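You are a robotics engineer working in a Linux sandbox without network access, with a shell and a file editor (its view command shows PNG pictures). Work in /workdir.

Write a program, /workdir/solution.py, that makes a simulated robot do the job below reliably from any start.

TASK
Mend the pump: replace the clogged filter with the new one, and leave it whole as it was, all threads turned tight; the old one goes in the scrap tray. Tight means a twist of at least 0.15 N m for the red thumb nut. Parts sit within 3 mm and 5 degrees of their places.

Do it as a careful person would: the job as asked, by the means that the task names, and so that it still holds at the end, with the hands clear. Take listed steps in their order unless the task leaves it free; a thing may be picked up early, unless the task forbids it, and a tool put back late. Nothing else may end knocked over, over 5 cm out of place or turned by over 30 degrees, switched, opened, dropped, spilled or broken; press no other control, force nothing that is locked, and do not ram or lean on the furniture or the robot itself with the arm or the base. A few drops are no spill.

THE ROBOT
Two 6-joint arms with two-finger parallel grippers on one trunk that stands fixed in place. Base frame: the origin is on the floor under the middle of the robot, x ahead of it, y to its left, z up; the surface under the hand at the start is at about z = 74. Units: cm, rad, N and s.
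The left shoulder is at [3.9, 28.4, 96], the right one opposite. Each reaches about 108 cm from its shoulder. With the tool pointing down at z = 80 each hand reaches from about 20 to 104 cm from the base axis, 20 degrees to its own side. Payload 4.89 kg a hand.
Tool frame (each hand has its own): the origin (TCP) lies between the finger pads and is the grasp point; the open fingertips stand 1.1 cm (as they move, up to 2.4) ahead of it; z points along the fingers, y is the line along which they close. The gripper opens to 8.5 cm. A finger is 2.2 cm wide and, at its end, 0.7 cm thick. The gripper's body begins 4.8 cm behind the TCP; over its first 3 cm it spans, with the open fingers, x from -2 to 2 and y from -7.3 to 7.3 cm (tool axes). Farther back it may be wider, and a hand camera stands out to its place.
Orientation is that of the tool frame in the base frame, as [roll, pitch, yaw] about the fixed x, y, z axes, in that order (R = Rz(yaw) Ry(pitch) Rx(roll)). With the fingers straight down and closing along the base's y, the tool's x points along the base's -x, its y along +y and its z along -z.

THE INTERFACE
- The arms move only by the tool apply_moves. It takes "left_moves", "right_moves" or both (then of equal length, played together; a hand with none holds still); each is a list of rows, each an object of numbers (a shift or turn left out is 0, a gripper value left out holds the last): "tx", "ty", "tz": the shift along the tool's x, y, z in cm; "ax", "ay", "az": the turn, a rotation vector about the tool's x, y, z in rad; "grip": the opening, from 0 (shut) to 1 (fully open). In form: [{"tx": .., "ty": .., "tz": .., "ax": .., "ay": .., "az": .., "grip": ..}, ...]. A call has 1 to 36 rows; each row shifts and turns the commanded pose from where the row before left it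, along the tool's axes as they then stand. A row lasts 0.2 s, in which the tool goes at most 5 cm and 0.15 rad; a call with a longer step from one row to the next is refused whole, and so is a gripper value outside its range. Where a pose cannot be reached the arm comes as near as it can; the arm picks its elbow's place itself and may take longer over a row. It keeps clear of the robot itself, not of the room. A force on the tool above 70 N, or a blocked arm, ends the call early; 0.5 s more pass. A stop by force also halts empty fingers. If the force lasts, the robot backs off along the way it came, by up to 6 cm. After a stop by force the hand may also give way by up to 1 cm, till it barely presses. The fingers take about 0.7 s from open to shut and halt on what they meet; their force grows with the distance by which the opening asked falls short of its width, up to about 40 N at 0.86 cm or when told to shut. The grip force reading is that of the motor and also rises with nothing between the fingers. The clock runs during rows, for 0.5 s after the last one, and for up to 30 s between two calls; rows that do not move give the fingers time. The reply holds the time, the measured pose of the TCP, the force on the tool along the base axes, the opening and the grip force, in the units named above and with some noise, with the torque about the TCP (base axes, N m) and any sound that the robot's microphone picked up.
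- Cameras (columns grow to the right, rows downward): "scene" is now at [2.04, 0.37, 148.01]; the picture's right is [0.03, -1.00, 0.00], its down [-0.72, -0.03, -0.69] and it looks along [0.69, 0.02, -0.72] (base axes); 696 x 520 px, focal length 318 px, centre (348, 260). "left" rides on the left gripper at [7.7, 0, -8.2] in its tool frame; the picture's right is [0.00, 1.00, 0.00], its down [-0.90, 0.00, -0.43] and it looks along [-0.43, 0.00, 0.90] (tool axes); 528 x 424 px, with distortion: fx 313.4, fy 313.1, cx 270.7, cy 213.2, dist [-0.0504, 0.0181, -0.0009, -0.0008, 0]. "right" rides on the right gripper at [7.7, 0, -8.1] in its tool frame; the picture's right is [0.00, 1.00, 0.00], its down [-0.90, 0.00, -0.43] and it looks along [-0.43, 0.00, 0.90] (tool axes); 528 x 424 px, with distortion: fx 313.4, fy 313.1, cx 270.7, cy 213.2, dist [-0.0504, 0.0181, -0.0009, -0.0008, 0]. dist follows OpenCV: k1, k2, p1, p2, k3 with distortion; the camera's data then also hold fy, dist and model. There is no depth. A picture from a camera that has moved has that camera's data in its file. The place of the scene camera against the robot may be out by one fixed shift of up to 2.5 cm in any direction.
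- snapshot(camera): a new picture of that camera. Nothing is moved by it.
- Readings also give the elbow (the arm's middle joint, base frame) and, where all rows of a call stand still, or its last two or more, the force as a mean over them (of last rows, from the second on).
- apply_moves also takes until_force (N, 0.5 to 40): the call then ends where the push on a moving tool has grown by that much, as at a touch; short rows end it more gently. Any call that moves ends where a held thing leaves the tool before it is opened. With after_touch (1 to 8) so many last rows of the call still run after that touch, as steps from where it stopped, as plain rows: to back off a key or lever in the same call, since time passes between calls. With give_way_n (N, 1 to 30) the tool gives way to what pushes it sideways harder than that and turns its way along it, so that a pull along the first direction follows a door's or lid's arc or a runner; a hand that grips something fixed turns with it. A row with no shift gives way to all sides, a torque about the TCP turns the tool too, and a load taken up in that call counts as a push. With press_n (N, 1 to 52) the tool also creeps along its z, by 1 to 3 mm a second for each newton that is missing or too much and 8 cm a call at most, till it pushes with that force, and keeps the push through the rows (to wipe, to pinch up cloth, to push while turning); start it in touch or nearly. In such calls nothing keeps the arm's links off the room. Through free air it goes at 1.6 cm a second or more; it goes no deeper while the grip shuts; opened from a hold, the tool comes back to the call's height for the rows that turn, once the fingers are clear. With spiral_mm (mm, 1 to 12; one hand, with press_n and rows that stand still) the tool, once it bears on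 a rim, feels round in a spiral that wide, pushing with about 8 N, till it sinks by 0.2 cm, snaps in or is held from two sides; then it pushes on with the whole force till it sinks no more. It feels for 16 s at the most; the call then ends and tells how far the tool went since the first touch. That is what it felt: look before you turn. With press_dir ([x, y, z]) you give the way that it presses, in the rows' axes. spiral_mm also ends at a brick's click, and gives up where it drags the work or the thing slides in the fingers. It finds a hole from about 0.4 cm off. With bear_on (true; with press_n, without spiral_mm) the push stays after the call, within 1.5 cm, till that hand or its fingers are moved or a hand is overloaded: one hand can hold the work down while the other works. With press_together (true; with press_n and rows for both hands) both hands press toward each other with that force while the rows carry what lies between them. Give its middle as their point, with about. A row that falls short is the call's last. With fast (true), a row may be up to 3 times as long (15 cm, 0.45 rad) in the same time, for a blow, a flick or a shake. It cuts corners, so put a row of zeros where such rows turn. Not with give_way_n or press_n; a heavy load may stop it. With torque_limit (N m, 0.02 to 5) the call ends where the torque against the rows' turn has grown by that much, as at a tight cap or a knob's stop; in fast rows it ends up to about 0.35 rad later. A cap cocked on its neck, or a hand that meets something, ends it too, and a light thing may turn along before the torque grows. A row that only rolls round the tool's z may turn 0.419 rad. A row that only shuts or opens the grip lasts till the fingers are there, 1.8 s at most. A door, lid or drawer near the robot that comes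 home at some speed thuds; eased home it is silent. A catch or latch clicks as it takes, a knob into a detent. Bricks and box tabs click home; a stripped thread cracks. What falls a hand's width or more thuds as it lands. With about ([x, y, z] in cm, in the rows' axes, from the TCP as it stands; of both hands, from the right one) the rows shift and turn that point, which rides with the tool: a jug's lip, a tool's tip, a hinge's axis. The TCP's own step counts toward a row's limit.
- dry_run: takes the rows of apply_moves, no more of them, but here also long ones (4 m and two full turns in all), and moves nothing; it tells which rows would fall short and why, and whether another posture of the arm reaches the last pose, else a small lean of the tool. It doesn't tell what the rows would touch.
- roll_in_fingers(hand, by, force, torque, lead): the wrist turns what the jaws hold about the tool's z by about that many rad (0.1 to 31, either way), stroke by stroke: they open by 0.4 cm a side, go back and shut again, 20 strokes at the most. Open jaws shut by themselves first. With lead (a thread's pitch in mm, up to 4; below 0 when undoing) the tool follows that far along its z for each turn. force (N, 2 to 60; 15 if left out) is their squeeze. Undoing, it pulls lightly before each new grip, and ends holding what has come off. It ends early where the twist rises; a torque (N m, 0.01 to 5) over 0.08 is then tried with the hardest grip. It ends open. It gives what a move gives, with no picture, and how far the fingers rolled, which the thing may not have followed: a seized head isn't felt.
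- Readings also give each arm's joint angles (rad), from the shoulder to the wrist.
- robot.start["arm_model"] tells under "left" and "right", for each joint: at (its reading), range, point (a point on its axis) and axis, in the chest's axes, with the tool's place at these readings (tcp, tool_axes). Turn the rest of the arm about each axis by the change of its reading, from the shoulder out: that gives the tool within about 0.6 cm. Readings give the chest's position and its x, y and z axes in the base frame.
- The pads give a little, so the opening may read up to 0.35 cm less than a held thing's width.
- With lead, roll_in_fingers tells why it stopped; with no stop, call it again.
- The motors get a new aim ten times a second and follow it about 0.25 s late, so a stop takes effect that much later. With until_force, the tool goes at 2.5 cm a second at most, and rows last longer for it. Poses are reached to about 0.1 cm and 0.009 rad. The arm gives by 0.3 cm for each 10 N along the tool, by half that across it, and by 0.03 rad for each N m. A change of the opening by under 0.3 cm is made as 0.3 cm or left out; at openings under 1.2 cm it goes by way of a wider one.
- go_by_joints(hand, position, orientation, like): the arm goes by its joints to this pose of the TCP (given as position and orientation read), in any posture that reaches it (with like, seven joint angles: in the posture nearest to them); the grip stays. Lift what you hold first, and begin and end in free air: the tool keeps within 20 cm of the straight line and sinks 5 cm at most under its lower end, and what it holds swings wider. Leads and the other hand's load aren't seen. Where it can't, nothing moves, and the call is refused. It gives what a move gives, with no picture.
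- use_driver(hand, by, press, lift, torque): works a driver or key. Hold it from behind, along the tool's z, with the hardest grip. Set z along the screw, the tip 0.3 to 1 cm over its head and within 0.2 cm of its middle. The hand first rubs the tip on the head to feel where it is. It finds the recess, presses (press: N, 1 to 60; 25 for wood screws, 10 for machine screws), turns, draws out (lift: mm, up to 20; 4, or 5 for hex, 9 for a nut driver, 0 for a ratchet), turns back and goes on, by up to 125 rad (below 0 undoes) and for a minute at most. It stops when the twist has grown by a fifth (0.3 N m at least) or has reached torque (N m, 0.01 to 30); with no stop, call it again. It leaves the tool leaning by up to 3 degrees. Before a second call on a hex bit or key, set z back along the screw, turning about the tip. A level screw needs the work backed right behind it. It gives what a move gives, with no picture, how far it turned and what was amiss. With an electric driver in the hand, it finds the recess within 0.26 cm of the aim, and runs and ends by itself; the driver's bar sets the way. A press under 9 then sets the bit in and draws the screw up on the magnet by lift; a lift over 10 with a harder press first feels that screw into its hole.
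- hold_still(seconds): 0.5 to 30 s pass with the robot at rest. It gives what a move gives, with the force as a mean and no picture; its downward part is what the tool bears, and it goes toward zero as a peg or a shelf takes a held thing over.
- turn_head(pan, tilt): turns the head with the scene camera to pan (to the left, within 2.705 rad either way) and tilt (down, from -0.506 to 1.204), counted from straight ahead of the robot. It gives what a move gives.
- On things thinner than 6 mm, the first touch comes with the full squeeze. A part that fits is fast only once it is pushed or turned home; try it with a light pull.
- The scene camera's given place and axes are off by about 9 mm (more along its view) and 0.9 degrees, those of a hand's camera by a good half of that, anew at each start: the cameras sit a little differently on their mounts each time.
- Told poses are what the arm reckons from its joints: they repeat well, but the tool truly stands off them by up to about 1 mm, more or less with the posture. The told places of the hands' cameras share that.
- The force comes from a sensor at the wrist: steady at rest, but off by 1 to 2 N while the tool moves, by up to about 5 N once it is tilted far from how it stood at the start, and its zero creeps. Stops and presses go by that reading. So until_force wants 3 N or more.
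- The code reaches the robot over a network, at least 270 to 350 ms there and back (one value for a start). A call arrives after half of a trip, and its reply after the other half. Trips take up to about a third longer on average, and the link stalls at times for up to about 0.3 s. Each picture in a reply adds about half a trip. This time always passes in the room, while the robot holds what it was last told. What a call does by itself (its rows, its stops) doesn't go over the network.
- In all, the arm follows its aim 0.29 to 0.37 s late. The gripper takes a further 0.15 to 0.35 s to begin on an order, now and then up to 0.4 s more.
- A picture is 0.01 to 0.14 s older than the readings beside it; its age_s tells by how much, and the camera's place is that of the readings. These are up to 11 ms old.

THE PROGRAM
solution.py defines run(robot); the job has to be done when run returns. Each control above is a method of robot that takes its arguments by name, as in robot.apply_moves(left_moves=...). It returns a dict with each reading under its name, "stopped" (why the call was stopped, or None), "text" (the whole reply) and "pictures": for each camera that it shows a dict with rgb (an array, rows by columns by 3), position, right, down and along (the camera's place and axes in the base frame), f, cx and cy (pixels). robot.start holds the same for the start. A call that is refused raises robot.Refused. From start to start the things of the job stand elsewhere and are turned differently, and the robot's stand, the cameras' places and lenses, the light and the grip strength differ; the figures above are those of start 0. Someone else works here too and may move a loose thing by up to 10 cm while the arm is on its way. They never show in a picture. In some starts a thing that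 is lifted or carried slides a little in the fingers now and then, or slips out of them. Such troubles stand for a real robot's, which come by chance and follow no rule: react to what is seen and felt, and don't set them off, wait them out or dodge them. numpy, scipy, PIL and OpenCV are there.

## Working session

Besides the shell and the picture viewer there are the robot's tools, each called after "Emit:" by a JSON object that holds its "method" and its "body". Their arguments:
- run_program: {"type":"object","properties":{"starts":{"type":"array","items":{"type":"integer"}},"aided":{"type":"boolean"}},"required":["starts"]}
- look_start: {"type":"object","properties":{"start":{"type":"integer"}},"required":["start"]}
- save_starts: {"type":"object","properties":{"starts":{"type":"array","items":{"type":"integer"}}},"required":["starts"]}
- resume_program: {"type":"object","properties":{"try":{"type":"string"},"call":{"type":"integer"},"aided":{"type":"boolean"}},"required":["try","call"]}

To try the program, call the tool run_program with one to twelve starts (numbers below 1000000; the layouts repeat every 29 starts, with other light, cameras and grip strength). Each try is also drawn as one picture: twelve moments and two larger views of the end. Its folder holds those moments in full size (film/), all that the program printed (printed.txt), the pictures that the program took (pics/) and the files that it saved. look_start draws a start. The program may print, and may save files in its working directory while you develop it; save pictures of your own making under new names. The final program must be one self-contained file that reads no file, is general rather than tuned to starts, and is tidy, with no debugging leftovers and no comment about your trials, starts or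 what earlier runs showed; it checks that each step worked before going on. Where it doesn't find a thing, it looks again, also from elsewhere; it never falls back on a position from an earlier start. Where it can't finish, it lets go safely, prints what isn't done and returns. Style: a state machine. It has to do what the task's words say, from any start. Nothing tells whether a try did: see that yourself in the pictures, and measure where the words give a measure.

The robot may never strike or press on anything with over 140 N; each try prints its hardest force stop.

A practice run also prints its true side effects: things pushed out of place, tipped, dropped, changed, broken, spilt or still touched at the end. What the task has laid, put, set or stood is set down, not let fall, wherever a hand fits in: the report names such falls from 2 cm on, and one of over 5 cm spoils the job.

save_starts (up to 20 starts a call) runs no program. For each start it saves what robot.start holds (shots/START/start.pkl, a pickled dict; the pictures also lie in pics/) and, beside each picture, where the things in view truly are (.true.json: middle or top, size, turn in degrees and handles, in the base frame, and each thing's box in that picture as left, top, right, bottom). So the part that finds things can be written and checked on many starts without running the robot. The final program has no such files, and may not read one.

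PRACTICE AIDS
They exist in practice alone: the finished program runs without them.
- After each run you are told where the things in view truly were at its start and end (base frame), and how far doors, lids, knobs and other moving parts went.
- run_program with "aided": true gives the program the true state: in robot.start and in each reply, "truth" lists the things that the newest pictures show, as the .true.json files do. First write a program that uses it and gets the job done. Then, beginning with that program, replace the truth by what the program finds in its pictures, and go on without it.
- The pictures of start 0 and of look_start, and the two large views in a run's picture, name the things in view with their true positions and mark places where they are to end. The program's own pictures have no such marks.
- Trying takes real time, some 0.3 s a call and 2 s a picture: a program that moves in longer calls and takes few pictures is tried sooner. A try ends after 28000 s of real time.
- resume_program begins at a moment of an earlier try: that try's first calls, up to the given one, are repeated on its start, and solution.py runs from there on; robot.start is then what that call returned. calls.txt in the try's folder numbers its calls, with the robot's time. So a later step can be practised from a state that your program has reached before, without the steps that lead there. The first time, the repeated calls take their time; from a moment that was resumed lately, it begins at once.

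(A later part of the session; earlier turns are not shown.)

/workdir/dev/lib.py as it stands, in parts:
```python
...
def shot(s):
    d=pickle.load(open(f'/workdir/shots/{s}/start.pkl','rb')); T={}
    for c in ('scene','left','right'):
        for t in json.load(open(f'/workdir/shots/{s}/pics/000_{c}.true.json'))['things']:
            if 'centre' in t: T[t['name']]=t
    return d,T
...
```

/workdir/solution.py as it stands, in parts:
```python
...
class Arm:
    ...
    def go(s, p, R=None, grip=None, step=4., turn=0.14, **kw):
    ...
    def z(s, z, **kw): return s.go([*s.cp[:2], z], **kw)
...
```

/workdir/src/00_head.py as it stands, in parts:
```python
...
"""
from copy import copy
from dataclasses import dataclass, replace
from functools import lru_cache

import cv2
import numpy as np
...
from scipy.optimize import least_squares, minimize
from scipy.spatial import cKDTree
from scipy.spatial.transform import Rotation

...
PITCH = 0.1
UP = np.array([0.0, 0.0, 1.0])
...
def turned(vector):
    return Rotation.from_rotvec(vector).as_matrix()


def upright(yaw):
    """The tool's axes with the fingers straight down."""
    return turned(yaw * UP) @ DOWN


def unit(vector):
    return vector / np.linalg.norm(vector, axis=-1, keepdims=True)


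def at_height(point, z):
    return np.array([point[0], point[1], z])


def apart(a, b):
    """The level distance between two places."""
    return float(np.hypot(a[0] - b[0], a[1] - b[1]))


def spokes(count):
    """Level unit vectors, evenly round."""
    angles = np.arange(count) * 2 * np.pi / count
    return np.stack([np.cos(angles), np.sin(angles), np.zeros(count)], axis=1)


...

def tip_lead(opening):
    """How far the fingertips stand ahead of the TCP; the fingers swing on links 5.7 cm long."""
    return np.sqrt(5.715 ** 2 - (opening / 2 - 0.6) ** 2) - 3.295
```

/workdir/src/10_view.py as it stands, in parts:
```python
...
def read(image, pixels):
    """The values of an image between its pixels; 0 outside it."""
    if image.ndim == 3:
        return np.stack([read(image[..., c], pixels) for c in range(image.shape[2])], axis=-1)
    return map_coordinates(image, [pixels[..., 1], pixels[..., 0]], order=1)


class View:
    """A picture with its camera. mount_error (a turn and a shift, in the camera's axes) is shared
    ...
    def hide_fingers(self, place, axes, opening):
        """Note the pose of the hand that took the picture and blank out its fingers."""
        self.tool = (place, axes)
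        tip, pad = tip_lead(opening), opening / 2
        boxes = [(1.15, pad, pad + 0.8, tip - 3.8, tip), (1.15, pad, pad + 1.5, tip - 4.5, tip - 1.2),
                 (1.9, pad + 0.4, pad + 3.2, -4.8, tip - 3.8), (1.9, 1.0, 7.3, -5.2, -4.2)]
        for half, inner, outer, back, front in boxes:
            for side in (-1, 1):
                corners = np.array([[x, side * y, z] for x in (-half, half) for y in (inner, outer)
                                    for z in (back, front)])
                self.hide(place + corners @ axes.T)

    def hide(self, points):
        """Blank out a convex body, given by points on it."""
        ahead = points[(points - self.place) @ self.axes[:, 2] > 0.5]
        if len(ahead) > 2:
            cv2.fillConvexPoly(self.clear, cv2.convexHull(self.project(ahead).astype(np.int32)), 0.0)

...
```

```bash
cd /workdir; python3 -c "
exec(open('dev/lib.py').read())
d,T=shot(0)
for h in ('left','right'):
    m=d['arm_model'][h]
    for k,v in m.items():
        if k=='joints':
            for j in v: print(j)
        else: print(k,v)
print([k for k in d])
for s in (1,2,3,30-1): 
    d,T=shot(s); print(d['chest position'], d['arm_model']['left']['joints'][0] if 'joints' in d['arm_model']['left'] else '', d['head pan, tilt'], T['pump board']['foot_top_z'] if 'pump board' in T else None)
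"; cat dev/list.py dev/mont.py; ls runs
```

```text
at [0.15045, 0.01344, 0.00017, 1.82771, 1.8415, 1.57027, 0.1508]
range [[-2.96706, 2.96706], [-1.65806, 1.95477], [0.0, 0.0], [0.03491, 2.86234], [-1.15192, 4.76475], [-2.96706, 2.96706], [-3.05433, 3.05433]]
point [[6.0, 42.0, 0.0], [3.93, 28.36, 0.0], [3.93, 28.36, 0.0], [6.46, 41.22, 42.5], [43.81, 35.56, 32.02], [41.91, 23.0, 32.02], [51.79, 21.5, 22.03]]
axis [[0.0, 0.0, -1.0], [0.1499, 0.9887, 0.0], [0.0, 0.0, 0.0], [0.1499, 0.9887, 0.0], [-0.1499, -0.9887, 0.0], [0.9887, -0.1499, 0.0002], [-0.0001, 0.0005, 1.0]]
slides [False, False, False, False, False, False, False]
tcp [51.8, 21.49, 7.82]
tool_axes [[-1.0, -0.0003, -0.0001], [-0.0003, 1.0, -0.0005], [0.0001, -0.0005, -1.0]]
at [0.05812, -0.10297, 0.0, 1.80223, 1.69925, 1.5708, 0.05882]
range [[-2.96706, 2.96706], [-1.65806, 1.95477], [0.0, 0.0], [0.03491, 2.86234], [-1.15192, 4.76475], [-2.96706, 2.96706], [-3.05433, 3.05433]]
point [[6.0, -42.0, 0.0], [5.2, -28.22, 0.0], [5.2, -28.22, 0.0], [1.6, -41.55, 42.27], [40.41, -39.3, 37.25], [39.67, -26.62, 37.25], [49.65, -26.04, 27.25]]
axis [[0.0, 0.0, 1.0], [-0.058, 0.9983, 0.0], [0.0, 0.0, 0.0], [-0.058, 0.9983, 0.0], [0.058, -0.9983, 0.0], [-0.9983, -0.058, 0.0001], [-0.0001, 0.0, -1.0]]
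slides [False, False, False, False, False, False, False]
tcp [49.65, -26.04, 13.04]
tool_axes [[-1.0, 0.0007, 0.0001], [0.0007, 1.0, 0.0], [-0.0001, 0.0, -1.0]]
['stopped', 'text', 'time_s', 'left_position', 'left_orientation', 'left_force', 'left_wrist_torque', 'left_opening', 'left_gripper_force', 'left_joint angles', 'left_elbow', 'right_position', 'right_orientation', 'right_force', 'right_wrist_torque', 'right_opening', 'right_gripper_force', 'right_joint angles', 'right_elbow', 'chest position', 'chest axes', 'head pan, tilt', 'pictures', 'arm_model']
[0.01, 0.01, 96.01]  [-0.08, 0.817] [74.0, 77.7]
[0.0, -0.01, 96.0]  [0.106, 0.841] [74.0, 77.7]
[0.0, 0.0, 96.01]  [-0.033, 0.817] [74.0, 77.7]
[-0.01, 0.0, 95.99]  [0.19, 0.649] None
import json,pickle
import sys
for s in map(int,sys.argv[1:]):
    d=pickle.load(open(f'shots/{s}/start.pkl','rb'))
    T={}
    for c in ('scene','left','right'):
        for t in json.load(open(f'shots/{s}/pics/000_{c}.true.json'))['things']:
            if 'centre' in t: T[t['name']]=t
    P=d['pictures']
    f=lambda n: (T[n]['centre'],T[n].get('yaw')) if n in T else (None,None)
    print(s,'L',[round(v) for v in d['left_position']],'R',[round(v) for v in d['right_position']],'ch',round(d['chest position'][2]),'cage',*f('strainer cage'),'new',f('new filter')[0],'tray',f('scrap tray')[0],'leaf',*f('pump leaflet'),[n for n in T if n not in ('intake plate','red thumb nut','strainer cage','new filter','scrap tray','pump leaflet','pump head','pump board','clogged filter')])
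import sys,cv2,numpy as np
# usage: mont.py out cols scale files[:x0,y0,x1,y1]...
out,cols,sc=sys.argv[1],int(sys.argv[2]),float(sys.argv[3])
ims=[]
for f in sys.argv[4:]:
    crop=None
    if ':' in f: f,c=f.split(':'); crop=list(map(int,c.split(',')))
    im=cv2.imread(f)
    if crop: im=im[crop[1]:crop[3],crop[0]:crop[2]]
    im=cv2.resize(im,None,fx=sc,fy=sc,interpolation=cv2.INTER_CUBIC if sc>1 else cv2.INTER_AREA)
    cv2.putText(im,f.replace('runs/','').replace('/pics','')[:-4],(3,12),0,0.4,(0,255,0),1)
    ims.append(im)
h=max(i.shape[0] for i in ims); w=max(i.shape[1] for i in ims)
rows=-(-len(ims)//cols)
M=np.zeros((rows*h,cols*w,3),np.uint8)
for k,im in enumerate(ims): M[k//cols*h:k//cols*h+im.shape[0],k%cols*w:k%cols*w+im.shape[1]]=im
cv2.imwrite(out,M)
003_start9
004_start9
005_start0
006_start0
007_start0
008_start0
010_start16
010_start20
010_start21
010_start28
```

View /workdir/start0/pics/000_scene.png

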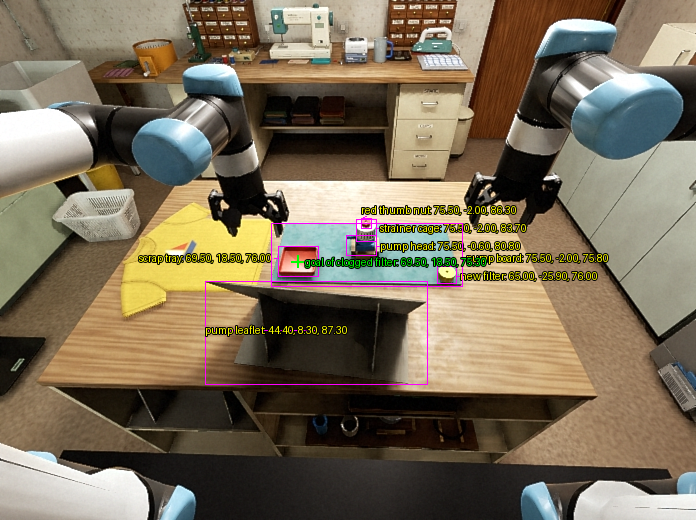

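```bash
cd /workdir; sed -n '59,200p' solution.py; python3 - <<'E'
exec(open('dev/lib.py').read())
for s in range(29):
    d,T=shot(s)
    for k in (s+29,s+58,s+87):
        if os.path.exists(f'shots/{k}'): T={**shot(k)[1],**T}
    f=lambda n:(tuple(T[n]['centre'][:2]) if n in T else None)
    P=T['strainer cage']['centre']
    print(s,'pump',f('strainer cage'),'new',f('new filter'),'tray',f('scrap tray'),'leaf',f('pump leaflet'),T.get('pump leaflet',{}).get('yaw'),'rL %.0f rR %.0f'%(apart(P,(6,42)),apart(P,(6,-42))))
E
```

```text
def run(robot):
    t0=time.time()
    T=truth(robot.start); P=np.array(T[CAGE]['centre'][:2])
    side='right' if T[NEW]['centre'][1]<P[1] else 'left'
    pickle.dump(robot.start,open('start.pkl','wb'))
    a = Arm(robot,side)
    a.go([*a.cp[:2],108],DOWN)
    a.go([P[0]-3,P[1],105]); a.snap('v0')
    try:
        a.go([*P,104],Rz(2.1)@DOWN,turn=0.41); a.show('mixed ok')
    except robot.Refused as e:
        print('refused',e); a.go([*P,104],Rz(2.1)@DOWN,turn=0.41,fast=True); a.show('fast')
    a.snap('v1')
    a.go([*P,104],DOWN,turn=0.41); a.go([*P,104],Rz(-2.1)@DOWN,turn=0.41); a.snap('v2')
    a.z(91); a.snap('v3')
    a.go([*P,91],DOWN,turn=0.41); a.snap('v4'); robot.hold_still(seconds=0.5); a.snap('v4b')
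    a.go([*P,91],Rz(2.1)@DOWN,turn=0.41); a.snap('v5')
    a.z(88.6,grip=4.2); a.z(87,step=0.1,until_force=4); a.show('touch'); print('cage top',a.p[2]-tip(4.2))
    a.z(a.p[2]+0.65)
    a.rows([{'grip':0}]+[{}]*3); a.show('grip')
    if T[NEW]['centre'][0]>75 and side=='right':
        a.rows([{'az':-0.1}]*6+[{}]*3); a.show('loose')
        for i in range(22):
            a.rows([{'az':0.06}]+[{}]*3); a.show(f'tw {0.06*(i+1):.2f}')
        tr(a,NUT,CAGE,HEAD)
    elif side=='left':
        a.rows([{'az':-0.1}]*6+[{}]*3); a.show('loose')
        a.take(robot.roll_in_fingers(hand=side,by=3,lead=1.0,torque=0.25)); a.show('roll'); a.sync(); tr(a,NUT,CAGE,HEAD)
        a.rows([{'grip':0}]+[{}]*3); a.show('grip')
        for i in range(6):
            a.rows([{'az':0.02}]+[{}]*3); a.show(f'tw')
    print('real',time.time()-t0, time.time())
0 pump (75.5, -2.0) new (65.0, -25.9) tray (69.5, 18.5) leaf (44.4, 8.3) 85.0 rL 82 rR 80
1 pump (70.5, -7.0) new (68.2, -26.8) tray (64.5, 13.5) leaf (42.7, -8.8) 89.0 rL 81 rR 73
2 pump (70.5, -2.0) new (58.9, -13.1) tray (64.5, 18.5) leaf (42.5, 3.9) 93.0 rL 78 rR 76
3 pump (70.5, -2.0) new (68.4, -22.1) tray (64.5, 18.5) leaf (41.3, 1.6) 100.0 rL 78 rR 76
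4 pump (75.5, -2.0) new (70.7, -16.9) tray (69.5, 18.5) leaf (45.2, 1.3) 90.0 rL 82 rR 80
5 pump (70.5, -7.0) new (60.7, -23.9) tray (64.5, 13.5) leaf (39.4, 0.5) 95.0 rL 81 rR 73
6 pump (79.5, 2.0) new (87.0, 17.8) tray None leaf None None rL 84 rR 86
7 pump (75.5, 3.0) new (70.9, -11.6) tray (69.5, 23.5) leaf (47.9, -1.8) 84.0 rL 80 rR 83
8 pump (75.5, 3.0) new (75.3, -5.4) tray (69.5, 23.5) leaf (49.6, -3.9) 87.0 rL 80 rR 83
9 pump (79.5, 2.0) new (82.0, 16.1) tray (85.5, -18.5) leaf None None rL 84 rR 86
10 pump (70.5, 3.0) new (68.9, -17.2) tray (64.5, 23.5) leaf (42.5, 9.5) 91.0 rL 75 rR 79
11 pump (75.5, -7.0) new (75.1, -16.1) tray (69.5, 13.5) leaf (44.6, -8.2) 91.0 rL 85 rR 78
12 pump (75.5, -12.0) new (66.4, -17.3) tray (69.5, 8.5) leaf (43.8, -7.1) 86.0 rL 88 rR 76
13 pump (70.5, -2.0) new (62.3, -11.7) tray (64.5, 18.5) leaf (42.7, 7.9) 88.0 rL 78 rR 76
14 pump (70.5, -2.0) new (62.4, -29.2) tray (64.5, 18.5) leaf (40.1, 3.7) 86.0 rL 78 rR 76
15 pump (79.5, 2.0) new (84.8, 17.6) tray (85.5, -18.5) leaf None None rL 84 rR 86
16 pump (75.5, -7.0) new (67.1, -17.7) tray (69.5, 13.5) leaf (45.5, -2.8) 94.0 rL 85 rR 78
17 pump (75.5, -7.0) new (66.3, -36.3) tray (69.5, 13.5) leaf (46.5, -9.8) 102.0 rL 85 rR 78
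18 pump (70.5, -7.0) new (61.6, -35.6) tray (64.5, 13.5) leaf (41.3, 0.2) 80.0 rL 81 rR 73
19 pump (70.5, -2.0) new (70.2, -22.3) tray (64.5, 18.5) leaf (41.9, -1.3) 100.0 rL 78 rR 76
20 pump (75.5, 3.0) new (75.9, -4.8) tray (69.5, 23.5) leaf (48.0, 8.7) 92.0 rL 80 rR 83
21 pump (70.6, 3.0) new (67.7, -4.5) tray (64.6, 23.5) leaf (50.3, 7.7) 118.0 rL 75 rR 79
22 pump (70.5, -12.0) new (69.2, -21.8) tray (64.5, 8.5) leaf (41.0, -12.3) 98.0 rL 84 rR 71
23 pump (70.5, -7.0) new (60.1, -22.4) tray (64.5, 13.5) leaf (43.1, -6.3) 86.0 rL 81 rR 73
24 pump (70.5, 8.0) new (68.8, -1.1) tray (64.5, 28.5) leaf (41.2, 12.2) 83.0 rL 73 rR 82
25 pump (70.5, -2.0) new (61.6, -23.3) tray (64.5, 18.5) leaf (42.8, 4.4) 98.0 rL 78 rR 76
26 pump (70.5, -2.0) new (59.9, -22.9) tray (64.5, 18.5) leaf (40.5, 0.4) 84.0 rL 78 rR 76
27 pump (75.5, -2.0) new (69.1, -32.2) tray (69.5, 18.5) leaf (46.9, -0.6) 87.0 rL 82 rR 80
28 pump (74.5, 7.0) new (84.5, 10.2) tray (80.5, -13.5) leaf (100.7, 7.7) -86.0 rL 77 rR 84
```

```bash
cd /workdir; cat runs/*/printed.txt | grep -oE "op [0-9.]+ [0-9.]+ [a-zA-Z].*" | cut -d' ' -f4- | sed -E 's/[0-9.]+/N/g' | sort | uniq -c; head -c 900 runs/008_start0/calls.txt; python3 - <<'E'
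exec(open('dev/lib.py').read())
print()
print([ (s,np.round(shot(s)[0]['left_orientation'],2).tolist(),np.round(shot(s)[0]['right_orientation'],2).tolist()) for s in map(int,os.listdir('shots')) if abs(shot(s)[0]['left_orientation'][1])>0.01 or abs(abs(shot(s)[0]['left_orientation'][2])-3.14)>0.02 or abs(abs(shot(s)[0]['right_orientation'][2])-3.14)>0.02])
E
ls runs/008_start0 runs/008_start0/film | head -40
```

```text
     11 q [N, N, N, N, N, N, N] None []
      1 stopped in row N (left hand): the force on the tool changed by as much as was asked; the commanded pose now l 
     16 stopped in row N (right hand): the force on the tool changed by as much as was asked; the commanded pose now  
      2 stopped in row N (right hand): the force on the tool changed by as much as was asked; the commanded pose now l 
      7 stopped in row N (right hand): the force on the tool changed by as much as was asked; the commanded pose now lies on the row's line, as far along as the tool got
      1 stopped in row N (right hand): the held thing left the tool; the commanded pose is now the measured one 
      1 stopped in row N (right hand): the torque grew by the amount asked; the commanded pose is now the measured one 
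      1 the twist at the wrist rose to the torque asked for 
1 3.0 s apply_moves
2 4.6 s apply_moves
3 6.3 s apply_moves
4 8.5 s apply_moves
5 12.8 s apply_moves
6 14.0 s apply_moves
7 18.4 s apply_moves
8 18.6 s snapshot
9 23.1 s apply_moves
10 24.9 s apply_moves
11 25.2 s snapshot
12 26.9 s apply_moves
13 31.3 s apply_moves
14 31.6 s snapshot
15 36.3 s apply_moves
16 37.5 s apply_moves
17 42.0 s apply_moves
18 42.3 s snapshot
19 47.0 s apply_moves
20 48.1 s apply_moves
21 52.5 s apply_moves
22 52.8 s snapshot
23 57.3 s apply_moves
24 58.5 s apply_moves
25 62.9 s apply_moves
26 63.2 s snapshot
27 68.0 s apply_moves
28 69.7 s apply_moves
29 70.0 s snapshot
30 71.7 s apply_moves
31 76.0 s apply_moves
32 76.4 s snapshot
33 81.1 s apply_moves
34 82.4 s apply_moves
35 86.8 s apply_moves
36 87.1 s snapshot
37 91.6 s apply_moves
38 93.3 s apply_moves
39 93.6 s snapshot
40 95.3 s apply_moves
41 99.7 s apply_moves
42 100.0 s snapshot
43 104.7 s apply_move
[]
runs/008_start0:
calls.txt
film
film.png
pics
printed.txt
solution.py

runs/008_start0/film:
00_108s.png
01_124s.png
02_138s.png
03_165s.png
04_187s.png
05_209s.png
06_235s.png
07_264s.png
08_299s.png
09_351s.png
10_393s.png
11_433s.png
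```

```bash
cd /workdir; grep -h "force on the tool" runs/0{06,07,08,10}*/printed.txt | cut -c1-135 | head -30; df -h /workdir | tail -1; ls runs/010_start16/pics
```

```text
put red thumb nut t 136.5 [84.07, -12.06, 77.39] [0.    0.    0.004] F [-0.3, -0.1, 1.6] T [-0.01, -0.07, -0.03] op 2.95 19.4 stopped i
put strainer cage t 162.0 [82.08, -22.04, 78.52] [-0.002 -0.     0.004] F [-0.2, -0.2, 0.8] T [0.05, -0.06, 0.01] op 5.88 20.0 stopped 
put metal screen t 187.0 [74.05, -14.07, 77.66] [-0.004 -0.002  0.002] F [-0.6, 0.3, 1.2] T [-0.04, -0.09, 0.01] op 1.61 27.1 stopped i
put clogged filter t 212.8 [69.45, 18.47, 77.84] [-0.004 -0.002  0.002] F [-0.6, 0.1, 1.8] T [0.01, -0.11, 0.0] op 4.37 1.6 stopped in 
new filter off (0, 0.25) entry 89.45 t 249.6 [75.49, -1.84, 89.52] [ 0.002  0.002 -0.   ] F [-0.5, -1.2, 1.2] T [0.01, -0.09, -0.01] op
new filter off (-0.35, 0) entry 89.45 t 254.9 [75.16, -2.02, 89.61] [ 0.002  0.002 -0.   ] F [-0.6, -0.1, 0.5] T [0.01, -0.11, 0.02] op
seat 84.65 t 260.7 [75.51, -2.02, 88.27] [ 0.002  0.002 -0.   ] F [-0.8, -0.4, 0.3] T [0.05, -0.12, 0.0] op 3.77 2.4 stopped in row 11 
metal screen off (0.1, 0) entry 89.52 t 280.0 [75.58, -2.02, 89.35] [ 0.002  0.002 -0.   ] F [-1.1, -0.4, 1.1] T [0.07, -0.13, -0.01] o
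metal screen off (0, 0.18) entry 89.52 t 285.5 [75.48, -1.87, 89.4] [-0.001  0.002 -0.   ] F [-1.4, -0.4, 1.2] T [0.03, -0.24, -0.01] o
metal screen off (-0.25, 0) entry 89.52 t 291.4 [75.33, -2.06, 89.39] [ 0.002 -0.    -0.   ] F [0.5, 0.1, 1.1] T [0.03, -0.13, 0.0] op 
seat 86.92 t 299.0 [75.5, -2.04, 86.91] [ 0.002  0.002 -0.   ] F [-0.6, 0.0, 1.1] T [0.01, -0.12, 0.01] op 1.61 31.0 stopped in row 18 
strainer cage off (0, 0.18) entry 86.93 t 325.8 [75.5, -1.9, 86.74] [-0.001 -0.     0.002] F [-0.7, -0.8, 0.9] T [0.06, -0.11, 0.01] op
strainer cage off (-0.25, 0) entry 86.93 t 331.3 [75.29, -2.01, 86.82] [-0.001 -0.     0.002] F [-0.1, 0.2, 1.4] T [-0.02, -0.14, 0.0] 
seat 85.53 t 337.6 [75.49, -2.01, 85.52] [-0.    -0.     0.002] F [-0.8, 0.2, 1.2] T [-0.02, -0.15, 0.01] op 5.88 19.7 stopped in row 1
nut 89.25 t 359.5 [75.49, -2.06, 88.74] [-0.001  0.001  2.798] F [-1.0, -0.9, 1.2] T [0.05, -0.17, -0.01] op 2.95 18.9 stopped in row 1
touch t 26.4 [75.53, -7.02, 87.81] [ 0.003 -0.     2.097] F [0.3, -0.3, 1.3] T [0.02, 0.04, 0.03] op 4.25 0.0 stopped in row 12 (right 
touch t 26.7 [75.47, 3.05, 87.81] [ 0.001 -0.001  2.1  ] F [-0.1, -0.7, 0.1] T [0.08, 0.0, 0.02] op 4.24 0.1 stopped in row 13 (right h
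touch t 31.5 [70.62, 2.97, 87.83] [-0.     0.004  2.096] F [0.1, -0.1, 1.7] T [-0.02, 0.04, 0.0] op 4.14 0.1 stopped in row 14 (right h
touch t 31.0 [74.5, 7.05, 87.72] [0.002 0.003 2.102] F [-0.3, 0.4, 1.0] T [-0.06, -0.05, 0.02] op 4.25 0.1 stopped in row 14 (left hand
/dev/vda        252G  1.7G   80G   2% /
000_left.json
000_left.png
000_right.json
000_right.png
000_scene.json
000_scene.png
003_right.json
003_right.png
007_right.json
007_right.png
010_right.json
010_right.png
013_right.json
013_right.png
015_right.json
015_right.png
018_right.json
018_right.png
020_right.json
020_right.png
```

```bash
cd /workdir; for s in 20 28; do echo == $s; grep -E "^(tw|loose|grip|roll)" runs/010_start$s/printed.txt | awk '{print}' | sed -E 's/ t [0-9.]+ \[[^]]*\]//; s/\[ *-?[0-9.]+ +-?[0-9.]+ +(-?[0-9.]+) *\]/\1/' | cut -c1-90; done; grep -A30 "^nut 89" runs/008_start0/printed.txt | cut -c1-150
```

```text
== 20
grip 2.1 F [-0.3, -0.6, -0.3] T [0.01, 0.06, -0.01] op 2.96 35.5  
loose 2.7 F [0.3, -0.8, -0.2] T [0.07, 0.04, -0.01] op 2.92 35.7  
tw 0.06 2.64 F [0.0, -0.4, -0.1] T [-0.01, 0.0, -0.01] op 2.92 36.1  
tw 0.12 2.577 F [0.0, -1.0, -0.4] T [0.09, -0.02, -0.01] op 2.92 35.7  
tw 0.18 2.526 F [0.6, -0.7, -0.9] T [0.04, 0.06, 0.02] op 2.92 36.2  
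tw 0.24 2.465 F [-0.6, 0.7, -0.1] T [0.08, -0.01, 0.04] op 2.96 36.3  
tw 0.30 2.402 F [0.0, -0.5, 0.5] T [0.03, 0.03, -0.01] op 2.96 36.0  
tw 0.36 2.341 F [0.0, 0.2, 0.2] T [-0.06, -0.01, 0.06] op 2.92 36.0  
tw 0.42 2.278 F [-0.6, -0.7, 0.1] T [0.05, -0.03, 0.0] op 2.92 35.4  
tw 0.48 2.221 F [0.6, -0.7, -1.5] T [0.1, 0.14, 0.04] op 2.92 36.0  
tw 0.54 2.161 F [-0.2, -0.5, -1.5] T [0.06, -0.01, 0.09] op 2.92 36.0  
tw 0.60 2.105 F [-0.6, -0.6, -1.1] T [0.08, -0.11, 0.1] op 2.92 35.5  
tw 0.66 2.042 F [-0.1, -0.4, -0.4] T [0.0, 0.05, 0.13] op 2.92 35.7  
tw 0.72 1.983 F [-0.6, -0.5, -0.5] T [0.05, 0.0, 0.11] op 2.96 36.0  
tw 0.78 1.926 F [0.3, -0.4, -0.1] T [0.01, 0.06, 0.14] op 2.96 35.9  
tw 0.84 1.866 F [-0.2, -0.1, -0.3] T [-0.01, 0.0, 0.23] op 2.96 35.6  
tw 0.90 1.807 F [0.3, 0.0, -3.1] T [-0.01, 0.05, 0.25] op 2.96 36.5  
tw 0.96 1.749 F [0.4, 0.2, -1.2] T [-0.08, 0.05, 0.15] op 3.0 35.8  
tw 1.02 1.685 F [-0.1, -0.5, -0.1] T [0.01, -0.08, 0.23] op 3.0 35.9  
tw 1.08 1.627 F [0.2, -0.1, -0.2] T [0.03, -0.09, 0.2] op 3.0 35.5  
tw 1.14 1.566 F [-0.7, -0.6, 0.6] T [0.02, -0.05, 0.22] op 2.96 35.9  
tw 1.20 1.507 F [0.1, 0.2, -0.5] T [-0.02, 0.0, 0.22] op 2.92 35.4  
tw 1.26 1.449 F [-0.9, -0.4, 0.1] T [0.02, -0.07, 0.3] op 2.92 36.0  
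tw 1.32 1.391 F [-0.4, -0.3, 0.9] T [0.04, -0.02, 0.35] op 2.92 35.8  
== 28
grip 2.102 F [-1.0, -0.5, 0.1] T [0.0, -0.04, -0.03] op 2.95 43.6  
loose 2.699 F [-1.6, -0.6, 0.0] T [-0.06, 0.02, 0.02] op 2.92 43.7  
roll 2.138 F [-0.3, -0.2, 0.2] T [0.01, -0.03, 0.0] op 4.36 0.1 the twist at the wrist ros
grip 2.139 F [-1.4, 0.1, 0.8] T [-0.02, -0.05, -0.02] op 2.95 43.5  
tw 2.125 F [-0.7, 1.3, 0.0] T [0.04, -0.12, 0.13] op 2.95 44.1  
tw 2.108 F [-2.2, 0.4, 0.5] T [-0.05, -0.07, 0.34] op 2.95 44.2  
tw 2.091 F [-1.3, -0.3, 0.3] T [-0.05, -0.14, 0.4] op 2.95 44.3  
tw 2.074 F [-0.2, -0.4, 0.1] T [0.02, -0.26, 0.49] op 2.95 43.0  
tw 2.049 F [-1.9, -0.2, 0.1] T [0.03, -0.09, 0.33] op 2.95 43.8  
tw 2.035 F [-0.1, 0.1, -0.1] T [0.04, -0.24, 0.45] op 2.95 43.6  
nut 89.25 t 359.5 [75.49, -2.06, 88.74] [-0.001  0.001  2.798] F [-1.0, -0.9, 1.2] T [0.05, -0.17, -0.01] op 2.95 18.9 stopped in row 12 (right hand):
    red thumb nut [75.4, -2.0, 86.9] [3.0, 2.9, 1.4] -73.0 0 [86.2, 87.6]
turn t 364.3 [75.5, -1.99, 88.69] [-0.002  0.002 -1.596] F [-0.1, 0.1, 1.0] T [0.03, -0.08, 0.02] op 2.93 18.6  
    red thumb nut [75.5, -2.0, 86.8] [3.0, 2.9, 1.4] 35.0 0 [86.1, 87.5]
turn t 372.4 [75.49, -2.02, 88.58] [-0.002 -0.003 -1.602] F [-1.6, 0.5, 2.8] T [-0.1, -0.22, 0.01] op 2.95 19.3  
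    red thumb nut [75.5, -2.0, 86.8] [3.0, 2.9, 1.4] 143.0 0 [86.1, 87.5]
turn t 380.5 [75.5, -2.05, 88.44] [-0.002  0.004 -1.597] F [-1.4, -0.5, 0.7] T [0.01, -0.18, 0.02] op 3.0 20.8  
    red thumb nut [75.5, -2.0, 86.7] [3.0, 2.9, 1.4] -109.0 0 [86.0, 87.4]
turn t 388.9 [75.49, -2.01, 88.32] [-0.003 -0.001 -1.596] F [-1.2, -0.5, 0.9] T [0.07, -0.18, 0.03] op 3.0 23.3  
turn t 396.9 [75.5, -2.04, 88.19] [-0.003  0.002 -1.599] F [-1.5, 0.1, 0.2] T [-0.03, -0.21, 0.03] op 2.95 19.5  
turn t 405.3 [75.49, -2.04, 88.14] [-0.002  0.001 -1.604] F [-1.6, -0.4, 3.3] T [0.07, -0.28, 0.02] op 2.93 18.9  
turn t 413.3 [75.51, -2.09, 88.02] [-0.002 -0.002 -1.601] F [-0.4, -0.3, 0.8] T [-0.03, -0.42, 0.05] op 2.95 19.4  
turn t 419.4 [75.5, -1.98, 87.98] [-0.     0.001  1.903] F [-0.7, 0.3, 0.8] T [-0.02, -0.17, -0.03] op 3.0 20.5 stopped in row 4 (right hand): the tor
    red thumb nut [75.5, -2.0, 86.4] [3.0, 2.9, 1.4] -88.0 0 [85.7, 87.1]
    pump head [75.5, -0.6, 80.8] [9.1, 6.2, 11.8] 91.0 0 [74.9, 86.7]
    strainer cage [75.5, -2.0, 83.7] [5.9, 5.8, 3.7] 38.0 0 [81.9, 85.6]
more t 421.9 [75.5, -1.98, 87.98] [-0.     0.     1.851] F [-1.3, -1.1, 0.5] T [0.14, -0.24, 0.03] op 3.0 20.9  
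    red thumb nut [75.5, -2.0, 86.4] [3.0, 2.9, 1.4] -92.0 0 [85.7, 87.1]
    pump head [75.5, -0.6, 80.8] [9.1, 6.2, 11.8] 91.0 0 [74.9, 86.7]
more t 424.3 [75.5, -1.98, 87.98] [ 0.    -0.001  1.791] F [-1.1, -0.3, 0.5] T [0.04, -0.19, 0.02] op 3.0 21.0  
    red thumb nut [75.5, -2.0, 86.4] [3.0, 2.9, 1.4] -95.0 0 [85.7, 87.1]
    pump head [75.5, -0.6, 80.8] [9.1, 6.2, 11.8] 91.0 0 [74.9, 86.7]
more t 426.8 [75.5, -1.98, 87.98] [-0.     0.001  1.73 ] F [-1.5, -0.3, 0.5] T [0.04, -0.2, 0.03] op 3.0 20.6  
    red thumb nut [75.5, -2.0, 86.4] [3.0, 2.9, 1.4] -99.0 0 [85.7, 87.1]
    pump head [75.5, -0.6, 80.8] [9.1, 6.2, 11.8] 91.0 0 [74.9, 86.7]
more t 429.2 [75.49, -1.98, 87.98] [ 0.    -0.     1.669] F [-1.2, -0.3, 0.5] T [0.04, -0.15, 0.02] op 3.0 20.7  
    red thumb nut [75.5, -2.0, 86.4] [3.0, 2.9, 1.4] -102.0 0 [85.7, 87.1]
    pump head [75.5, -0.5, 80.8] [9.1, 6.2, 11.8] 90.0 0 [74.9, 86.7]
open t 431.3 [75.49, -1.98, 87.97] [ 0.    -0.     1.669] F [-1.3, 0.1, 0.4] T [-0.01, -0.18, 0.01] op 4.2 0.0  
    red thumb nut [75.5, -2.0, 86.4] [3.0, 2.9, 1.4] -102.0 0 [85.7, 87.1]
    pump head [75.5, -0.5, 80.8] [9.1, 6.2, 11.8] 90.0 0 [74.9, 86.7]
```

```bash
cd /workdir; python3 - <<'E'
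import re
p='src/00_head.py'; s=open(p).read()
s=s.replace('''def tip_lead(opening):''','''def drum(top, radius, height):
    """Points on the wall of an upright cylinder."""
    return np.concatenate([top - drop * UP + radius * spokes(32) for drop in np.linspace(0, height, int(height) + 2)])


def tip_lead(opening):''')
s=s.rstrip('\n')+'''


def finger_boxes(opening):
    """The fingers and their links as boxes in the tool's frame, each given by two opposite corners."""
    tip, pad = tip_lead(opening), opening / 2
    one = np.array([[[-1.15, pad, tip - 3.8], [1.15, pad + 0.8, tip]],
                    [[-1.15, pad, tip - 4.5], [1.15, pad + 1.5, tip - 1.2]],
                    [[-1.9, pad + 0.4, -4.8], [1.9, pad + 3.2, tip - 3.8]],
                    [[-1.9, 1.0, -5.2], [1.9, 7.3, -4.2]]])
    return np.concatenate([one, one * [1, -1, 1]])


'''
s=s.replace("from functools import lru_cache\n","from functools import lru_cache\nfrom itertools import product\n").replace("from copy import copy\n","from collections import Counter\nfrom copy import copy\n").replace("from scipy.spatial import cKDTree\n","")
open(p,'w').write(s)
p='src/10_view.py'; s=open(p).read()
a=s.index("        tip, pad = tip_lead(opening)"); b=s.index("    def hide(self")
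s=s[:a]+'''        for box in finger_boxes(opening):
            self.hide(place + np.array(list(product(*box.T))) @ axes.T)

'''+s[b:]
open(p,'w').write(s)
E
cat > src/40_arm.py <<'E'
# ---------------------------------------------------------------- the arms

class Blocked(Exception):
    """A move through what should have been free air was stopped."""


class Slipped(Exception):
    """The robot stopped a move because the held thing seemed to leave the fingers."""


class Arm:
    """One arm, worked with its fingers straight down. The robot's rows are steps from the pose last
    commanded, so that pose (aim, aim_axes) is kept here beside the measured one (place, axes)."""
    UPPER_ARM, FOREARM = 42.5, 39.2
    WRIST_UP, WRIST_BACK, WRIST_ASIDE = 24.2, 10.0, 13.4
    ROLL = 2.9            # how far the wrist rolls either way
    WIDE = 8.5
    ROWS = 36

    def __init__(self, robot, side):
        self.robot, self.side, self.sign = robot, side, 1 if side == "left" else -1
        self.base = np.add(robot.start["chest position"], robot.start["arm_model"][side]["point"][0])
        self.mount_error = np.zeros(6)
        self.note(robot.start)
        self.aim, self.aim_axes = self.place, self.axes

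    def note(self, reply):
        self.stopped = reply["stopped"] or ""
        self.place = np.array(reply[f"{self.side}_position"], float)
        self.axes = Rotation.from_euler("xyz", reply[f"{self.side}_orientation"]).as_matrix()
        self.push = reply[f"{self.side}_force"][2]
        self.twist = reply[f"{self.side}_wrist_torque"][2]
        self.opening = reply[f"{self.side}_opening"]

    # ---- geometry

    def heading(self, place):
        """The direction of the arm's plane when the TCP is at place."""
        x, y = (place - self.base)[:2]
        return np.arctan2(y, x) + self.sign * np.arcsin(self.WRIST_ASIDE / np.hypot(x, y))

    @property
    def yaw(self):
        heading = self.heading(self.aim)
        return heading + (np.arctan2(self.aim_axes[1, 0], self.aim_axes[0, 0]) - heading) % (2 * np.pi) - np.pi

    def wrist(self, place):
        """The wrist's three joints, from the tool inward."""
        ahead, left = turned(self.heading(place) * UP).T[:2]
        steps = [self.WRIST_UP * UP, -self.WRIST_BACK * ahead, self.sign * self.WRIST_ASIDE * left]
        return place + np.cumsum(steps, axis=0)

    def slack(self, place):
        """By how much the arm could stretch farther, short of a straight elbow."""
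        return self.UPPER_ARM + self.FOREARM - 0.6 - np.linalg.norm(self.wrist(place)[2] - self.base)

    def within_reach(self, place):
        while self.slack(place) < 0:
            place = place + 0.3 * unit(at_height(self.base - place, 0))
        return place

    def clearance(self, place, yaw, opening, points):
        """The gap that hand, camera, wrist and forearm leave to points when the TCP is at place."""
        axes, (top, back, inner) = upright(yaw), self.wrist(place)
        span, along = np.linalg.norm(inner - self.base), unit(inner - self.base)
        near = (span ** 2 + self.UPPER_ARM ** 2 - self.FOREARM ** 2) / (2 * span)
        elbow = self.base + near * along + np.sqrt(max(self.UPPER_ARM ** 2 - near ** 2, 0)) * unit(UP - along[2] * along)
        limbs = [(place + axes @ [0, -5.3, -6.8], place + axes @ [0, 5.3, -6.8], 2.3),
                 (place + axes @ [3, 0, -12], place + axes @ [8.2, 0, -9.3], 3.3),
                 (place + 10 * UP, top, 4.2), (top, back, 5.5), (back, inner, 5.5), (inner, elbow, 5.0)]
        gaps, local = [], (points - place) @ axes
        for one, other, radius in limbs:
            share = np.clip((points - one) @ (other - one) / np.sum((other - one) ** 2), 0, 1)
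            gaps.append(np.linalg.norm(points - one - np.outer(share, other - one), axis=1).min() - radius)
        for box in finger_boxes(opening):
            gaps.append(np.linalg.norm(local - np.clip(local, box.min(axis=0), box.max(axis=0)), axis=1).min())
        return min(gaps)

    # ---- motion

    def follow(self, poses, grip=None, **limits):
        """Go through poses, one a row. Returns False if one of the limits ended the move early."""
        for first in range(0, len(poses), self.ROWS):
            start, rows = self.aim, []
            place, axes = self.aim, self.aim_axes
            for next_place, next_axes in poses[first:first + self.ROWS]:
                step = [*(next_place - place) @ axes, *Rotation.from_matrix(axes.T @ next_axes).as_rotvec()]
                rows.append({key: round(float(value), 6) for key, value in zip(("tx", "ty", "tz", "ax", "ay", "az"), step)})
                place, axes = next_place, next_axes
            if grip is not None:
                rows[0]["grip"] = float(np.clip(grip / self.WIDE, 0, 1))
            self.note(self.robot.apply_moves(**{f"{self.side}_moves": rows}, **limits))
            if "row's line" in self.stopped:
                way = unit(place - start)
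                place = start + way * ((self.place - start) @ way)
            elif self.stopped:
                place, axes = self.place, self.axes
            self.aim, self.aim_axes = place, axes
            if "left the tool" in self.stopped:
                raise Slipped
            if self.stopped and not (limits and "asked" in self.stopped):
                raise Blocked(self.stopped)
            if self.stopped:
                return False
        return True

    def move(self, place, yaw=None, grip=None, step=4.0, **limits):
        """Go straight to place, step cm a row, and roll the wrist to yaw as far as it will go."""
        start, start_yaw, heading = self.aim, self.yaw, self.heading(place)
        turn = np.clip(start_yaw if yaw is None else yaw, heading - self.ROLL, heading + self.ROLL) - start_yaw
        lean = Rotation.from_matrix(self.aim_axes @ upright(start_yaw).T).as_rotvec()
        count = int(np.ceil(max(np.linalg.norm(place - start) / step, np.linalg.norm(lean) / 0.04, 1)))
        on_the_way = np.clip(turn, -0.14 * count, 0.14 * count)
        poses = [(start + share * (place - start), turned((1 - share) * lean) @ upright(start_yaw + share * on_the_way))
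                 for share in np.arange(1, count + 1) / count]
        rolls = np.linspace(on_the_way, turn, int(np.ceil(abs(turn - on_the_way) / 0.41)) + 1)[1:]
        return self.follow(poses + [(place, upright(start_yaw + roll)) for roll in rolls], grip, **limits)

    def to_height(self, z, **options):
        return self.move(at_height(self.aim, z), **options)

    def feel_down(self, z, force=4.0, step=0.15):
        """Sink slowly to z. Returns True if the same resistance was met twice on the way."""
        last = np.inf
        while not self.to_height(z, step=step, until_force=force):
            if last - self.place[2] < 0.12:
                return True
            last, step = self.place[2], 0.1
        return False

    def settle(self, place):
        """Go to place and take out what the joints' friction leaves of a sideways error."""
        self.move(place, step=1.0)
        for _ in range(3):
            if apart(self.place, place) < 0.035:
                break
            self.move(self.aim + at_height(place - self.place, 0))

    def screw(self, turn, step=0.41, **limits):
        """Roll the wrist, anticlockwise from above, and rise as a nut does."""
        rolls = np.linspace(0, turn, int(np.ceil(abs(turn) / step)) + 1)[1:]
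        return self.follow([(self.aim + PITCH * roll / (2 * np.pi) * UP, upright(self.yaw + roll)) for roll in rolls],
                           **limits)

    def wait(self, rows=2):
        self.follow([(self.aim, self.aim_axes)] * rows)

    def grip(self, opening):
        self.follow([(self.aim, self.aim_axes)], opening)

    def look(self):
        view = View(self.robot.snapshot(camera=self.side)["pictures"][self.side], self.mount_error)
        view.hide_fingers(self.place, self.axes, self.opening)
        return view


E
mkdir -p exp; cat > exp/survey.py <<'E'
def run(robot):
    arms={s:Arm(robot,s) for s in ('left','right')}
    T={t['name']:t for t in robot.start['truth'] if 'centre' in t}
    for a in arms.values():
        a.to_height(max(a.aim[2],108)); a.move(np.array([50,a.sign*42,110.]),0)
    r=robot.snapshot(camera='scene'); T.update({t['name']:t for t in r['truth'] if 'centre' in t})
    P=np.array(T['strainer cage']['centre'])+np.random.uniform(-1.5,1.5,3)
    a=arms['right' if T['scrap tray']['centre'][1]>P[1] else 'left']
    for y in (-2.1,0,2.1):
        a.move(a.within_reach(at_height(P,105)),y); a.look()
    P=np.array(T['strainer cage']['centre'])
    for y in (2.1,0,-2.1):
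        a.move(at_height(P,92),y); a.look()
    N=np.array(T['new filter']['centre'])
    a.move(at_height(N,92),-a.sign*-2.0); a.look()
E
cat > dev/wrap.py <<'E'


# ---- dev wrapper
import pickle as _pickle, time as _time, traceback as _tb
_run = run
class _Rec:
    def __init__(s, robot):
        s._r = robot; s.start = robot.start; s.Refused = robot.Refused; s._f = open('log.pkl', 'wb'); s._n = 0; s.t = 0
        s._put('start', {}, robot.start)
    def _put(s, name, kw, r):
        q = dict(r); q['pictures'] = {c: {k: v for k, v in p.items() if k != 'rgb'} for c, p in (r.get('pictures') or {}).items()}
        s.t = r.get('time_s', s.t)
        _pickle.dump((s._n, name, kw, q, _STATE[0]), s._f); s._f.flush(); s._n += 1
    def __getattr__(s, name):
        def call(**kw):
            r = getattr(s._r, name)(**kw); s._put(name, kw, r); return r
        return call
_STATE = ['']; _REC = [None]
def _log(*a):
    with open('trace.txt', 'a') as f: print(f'#{_REC[0]._n-1} {_REC[0].t:.0f}s', *a, file=f)
np.set_printoptions(suppress=True, precision=2, linewidth=200)
def _show(v):
    if isinstance(v, Sighting): return f'<{v.pose[:5]} s{v.support:.2f} v{v.in_view:.2f} c{v.colour:.2f}>'
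    if isinstance(v, Part): return v.name
    if isinstance(v, View): return 'view'
    if isinstance(v, Arm): return v.side
    if isinstance(v, (float, np.floating)): return f'{v:.2f}'
    if isinstance(v, (tuple, list)): return '(' + ','.join(map(_show, v)) + ')'
    if isinstance(v, np.ndarray) and v.size > 9: return 'array'
    return getattr(v, '__name__', None) or str(v)
def _trace(cls, name, state=False):
    f = getattr(cls, name, None)
    if f is None: return
    def g(self, *a, **k):
        if state:
            _STATE[0] = name + ':' + (self.part.name if getattr(self, 'part', None) else ''); _log('==', _STATE[0])
        try: r = f(self, *a, **k)
        except Exception as e: _log('  ', name, 'raised', repr(e)[:200]); raise
        if not state: _log('  ', name, _show(a), '->', _show(r), *([self.place] if cls is Arm else []))
        return r
    g.__name__ = name; setattr(cls, name, g)
if 'Mender' in globals():
    for _n in 'survey gauge choose uncover unscrew fetch carry park scrap thread screw tighten inspect search recover retire give_up right'.split(): _trace(Mender, _n, True)
    for _n in 'sight check_hold approach free_spot nut_height'.split(): _trace(Mender, _n)
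for _n in 'feel_down settle'.split(): _trace(Arm, _n)
def run(robot):
    _REC[0] = _Rec(robot); t = _time.time()
    try: _run(_REC[0])
    except Exception: _log(_tb.format_exc()); print(_tb.format_exc()[-600:])
    _log('end real', round(_time.time() - t), 'cpu', round(_time.process_time()))
E
cat src/*.py exp/survey.py dev/wrap.py > solution.py; python3 -c "import solution"
```

```text
(no output)
```

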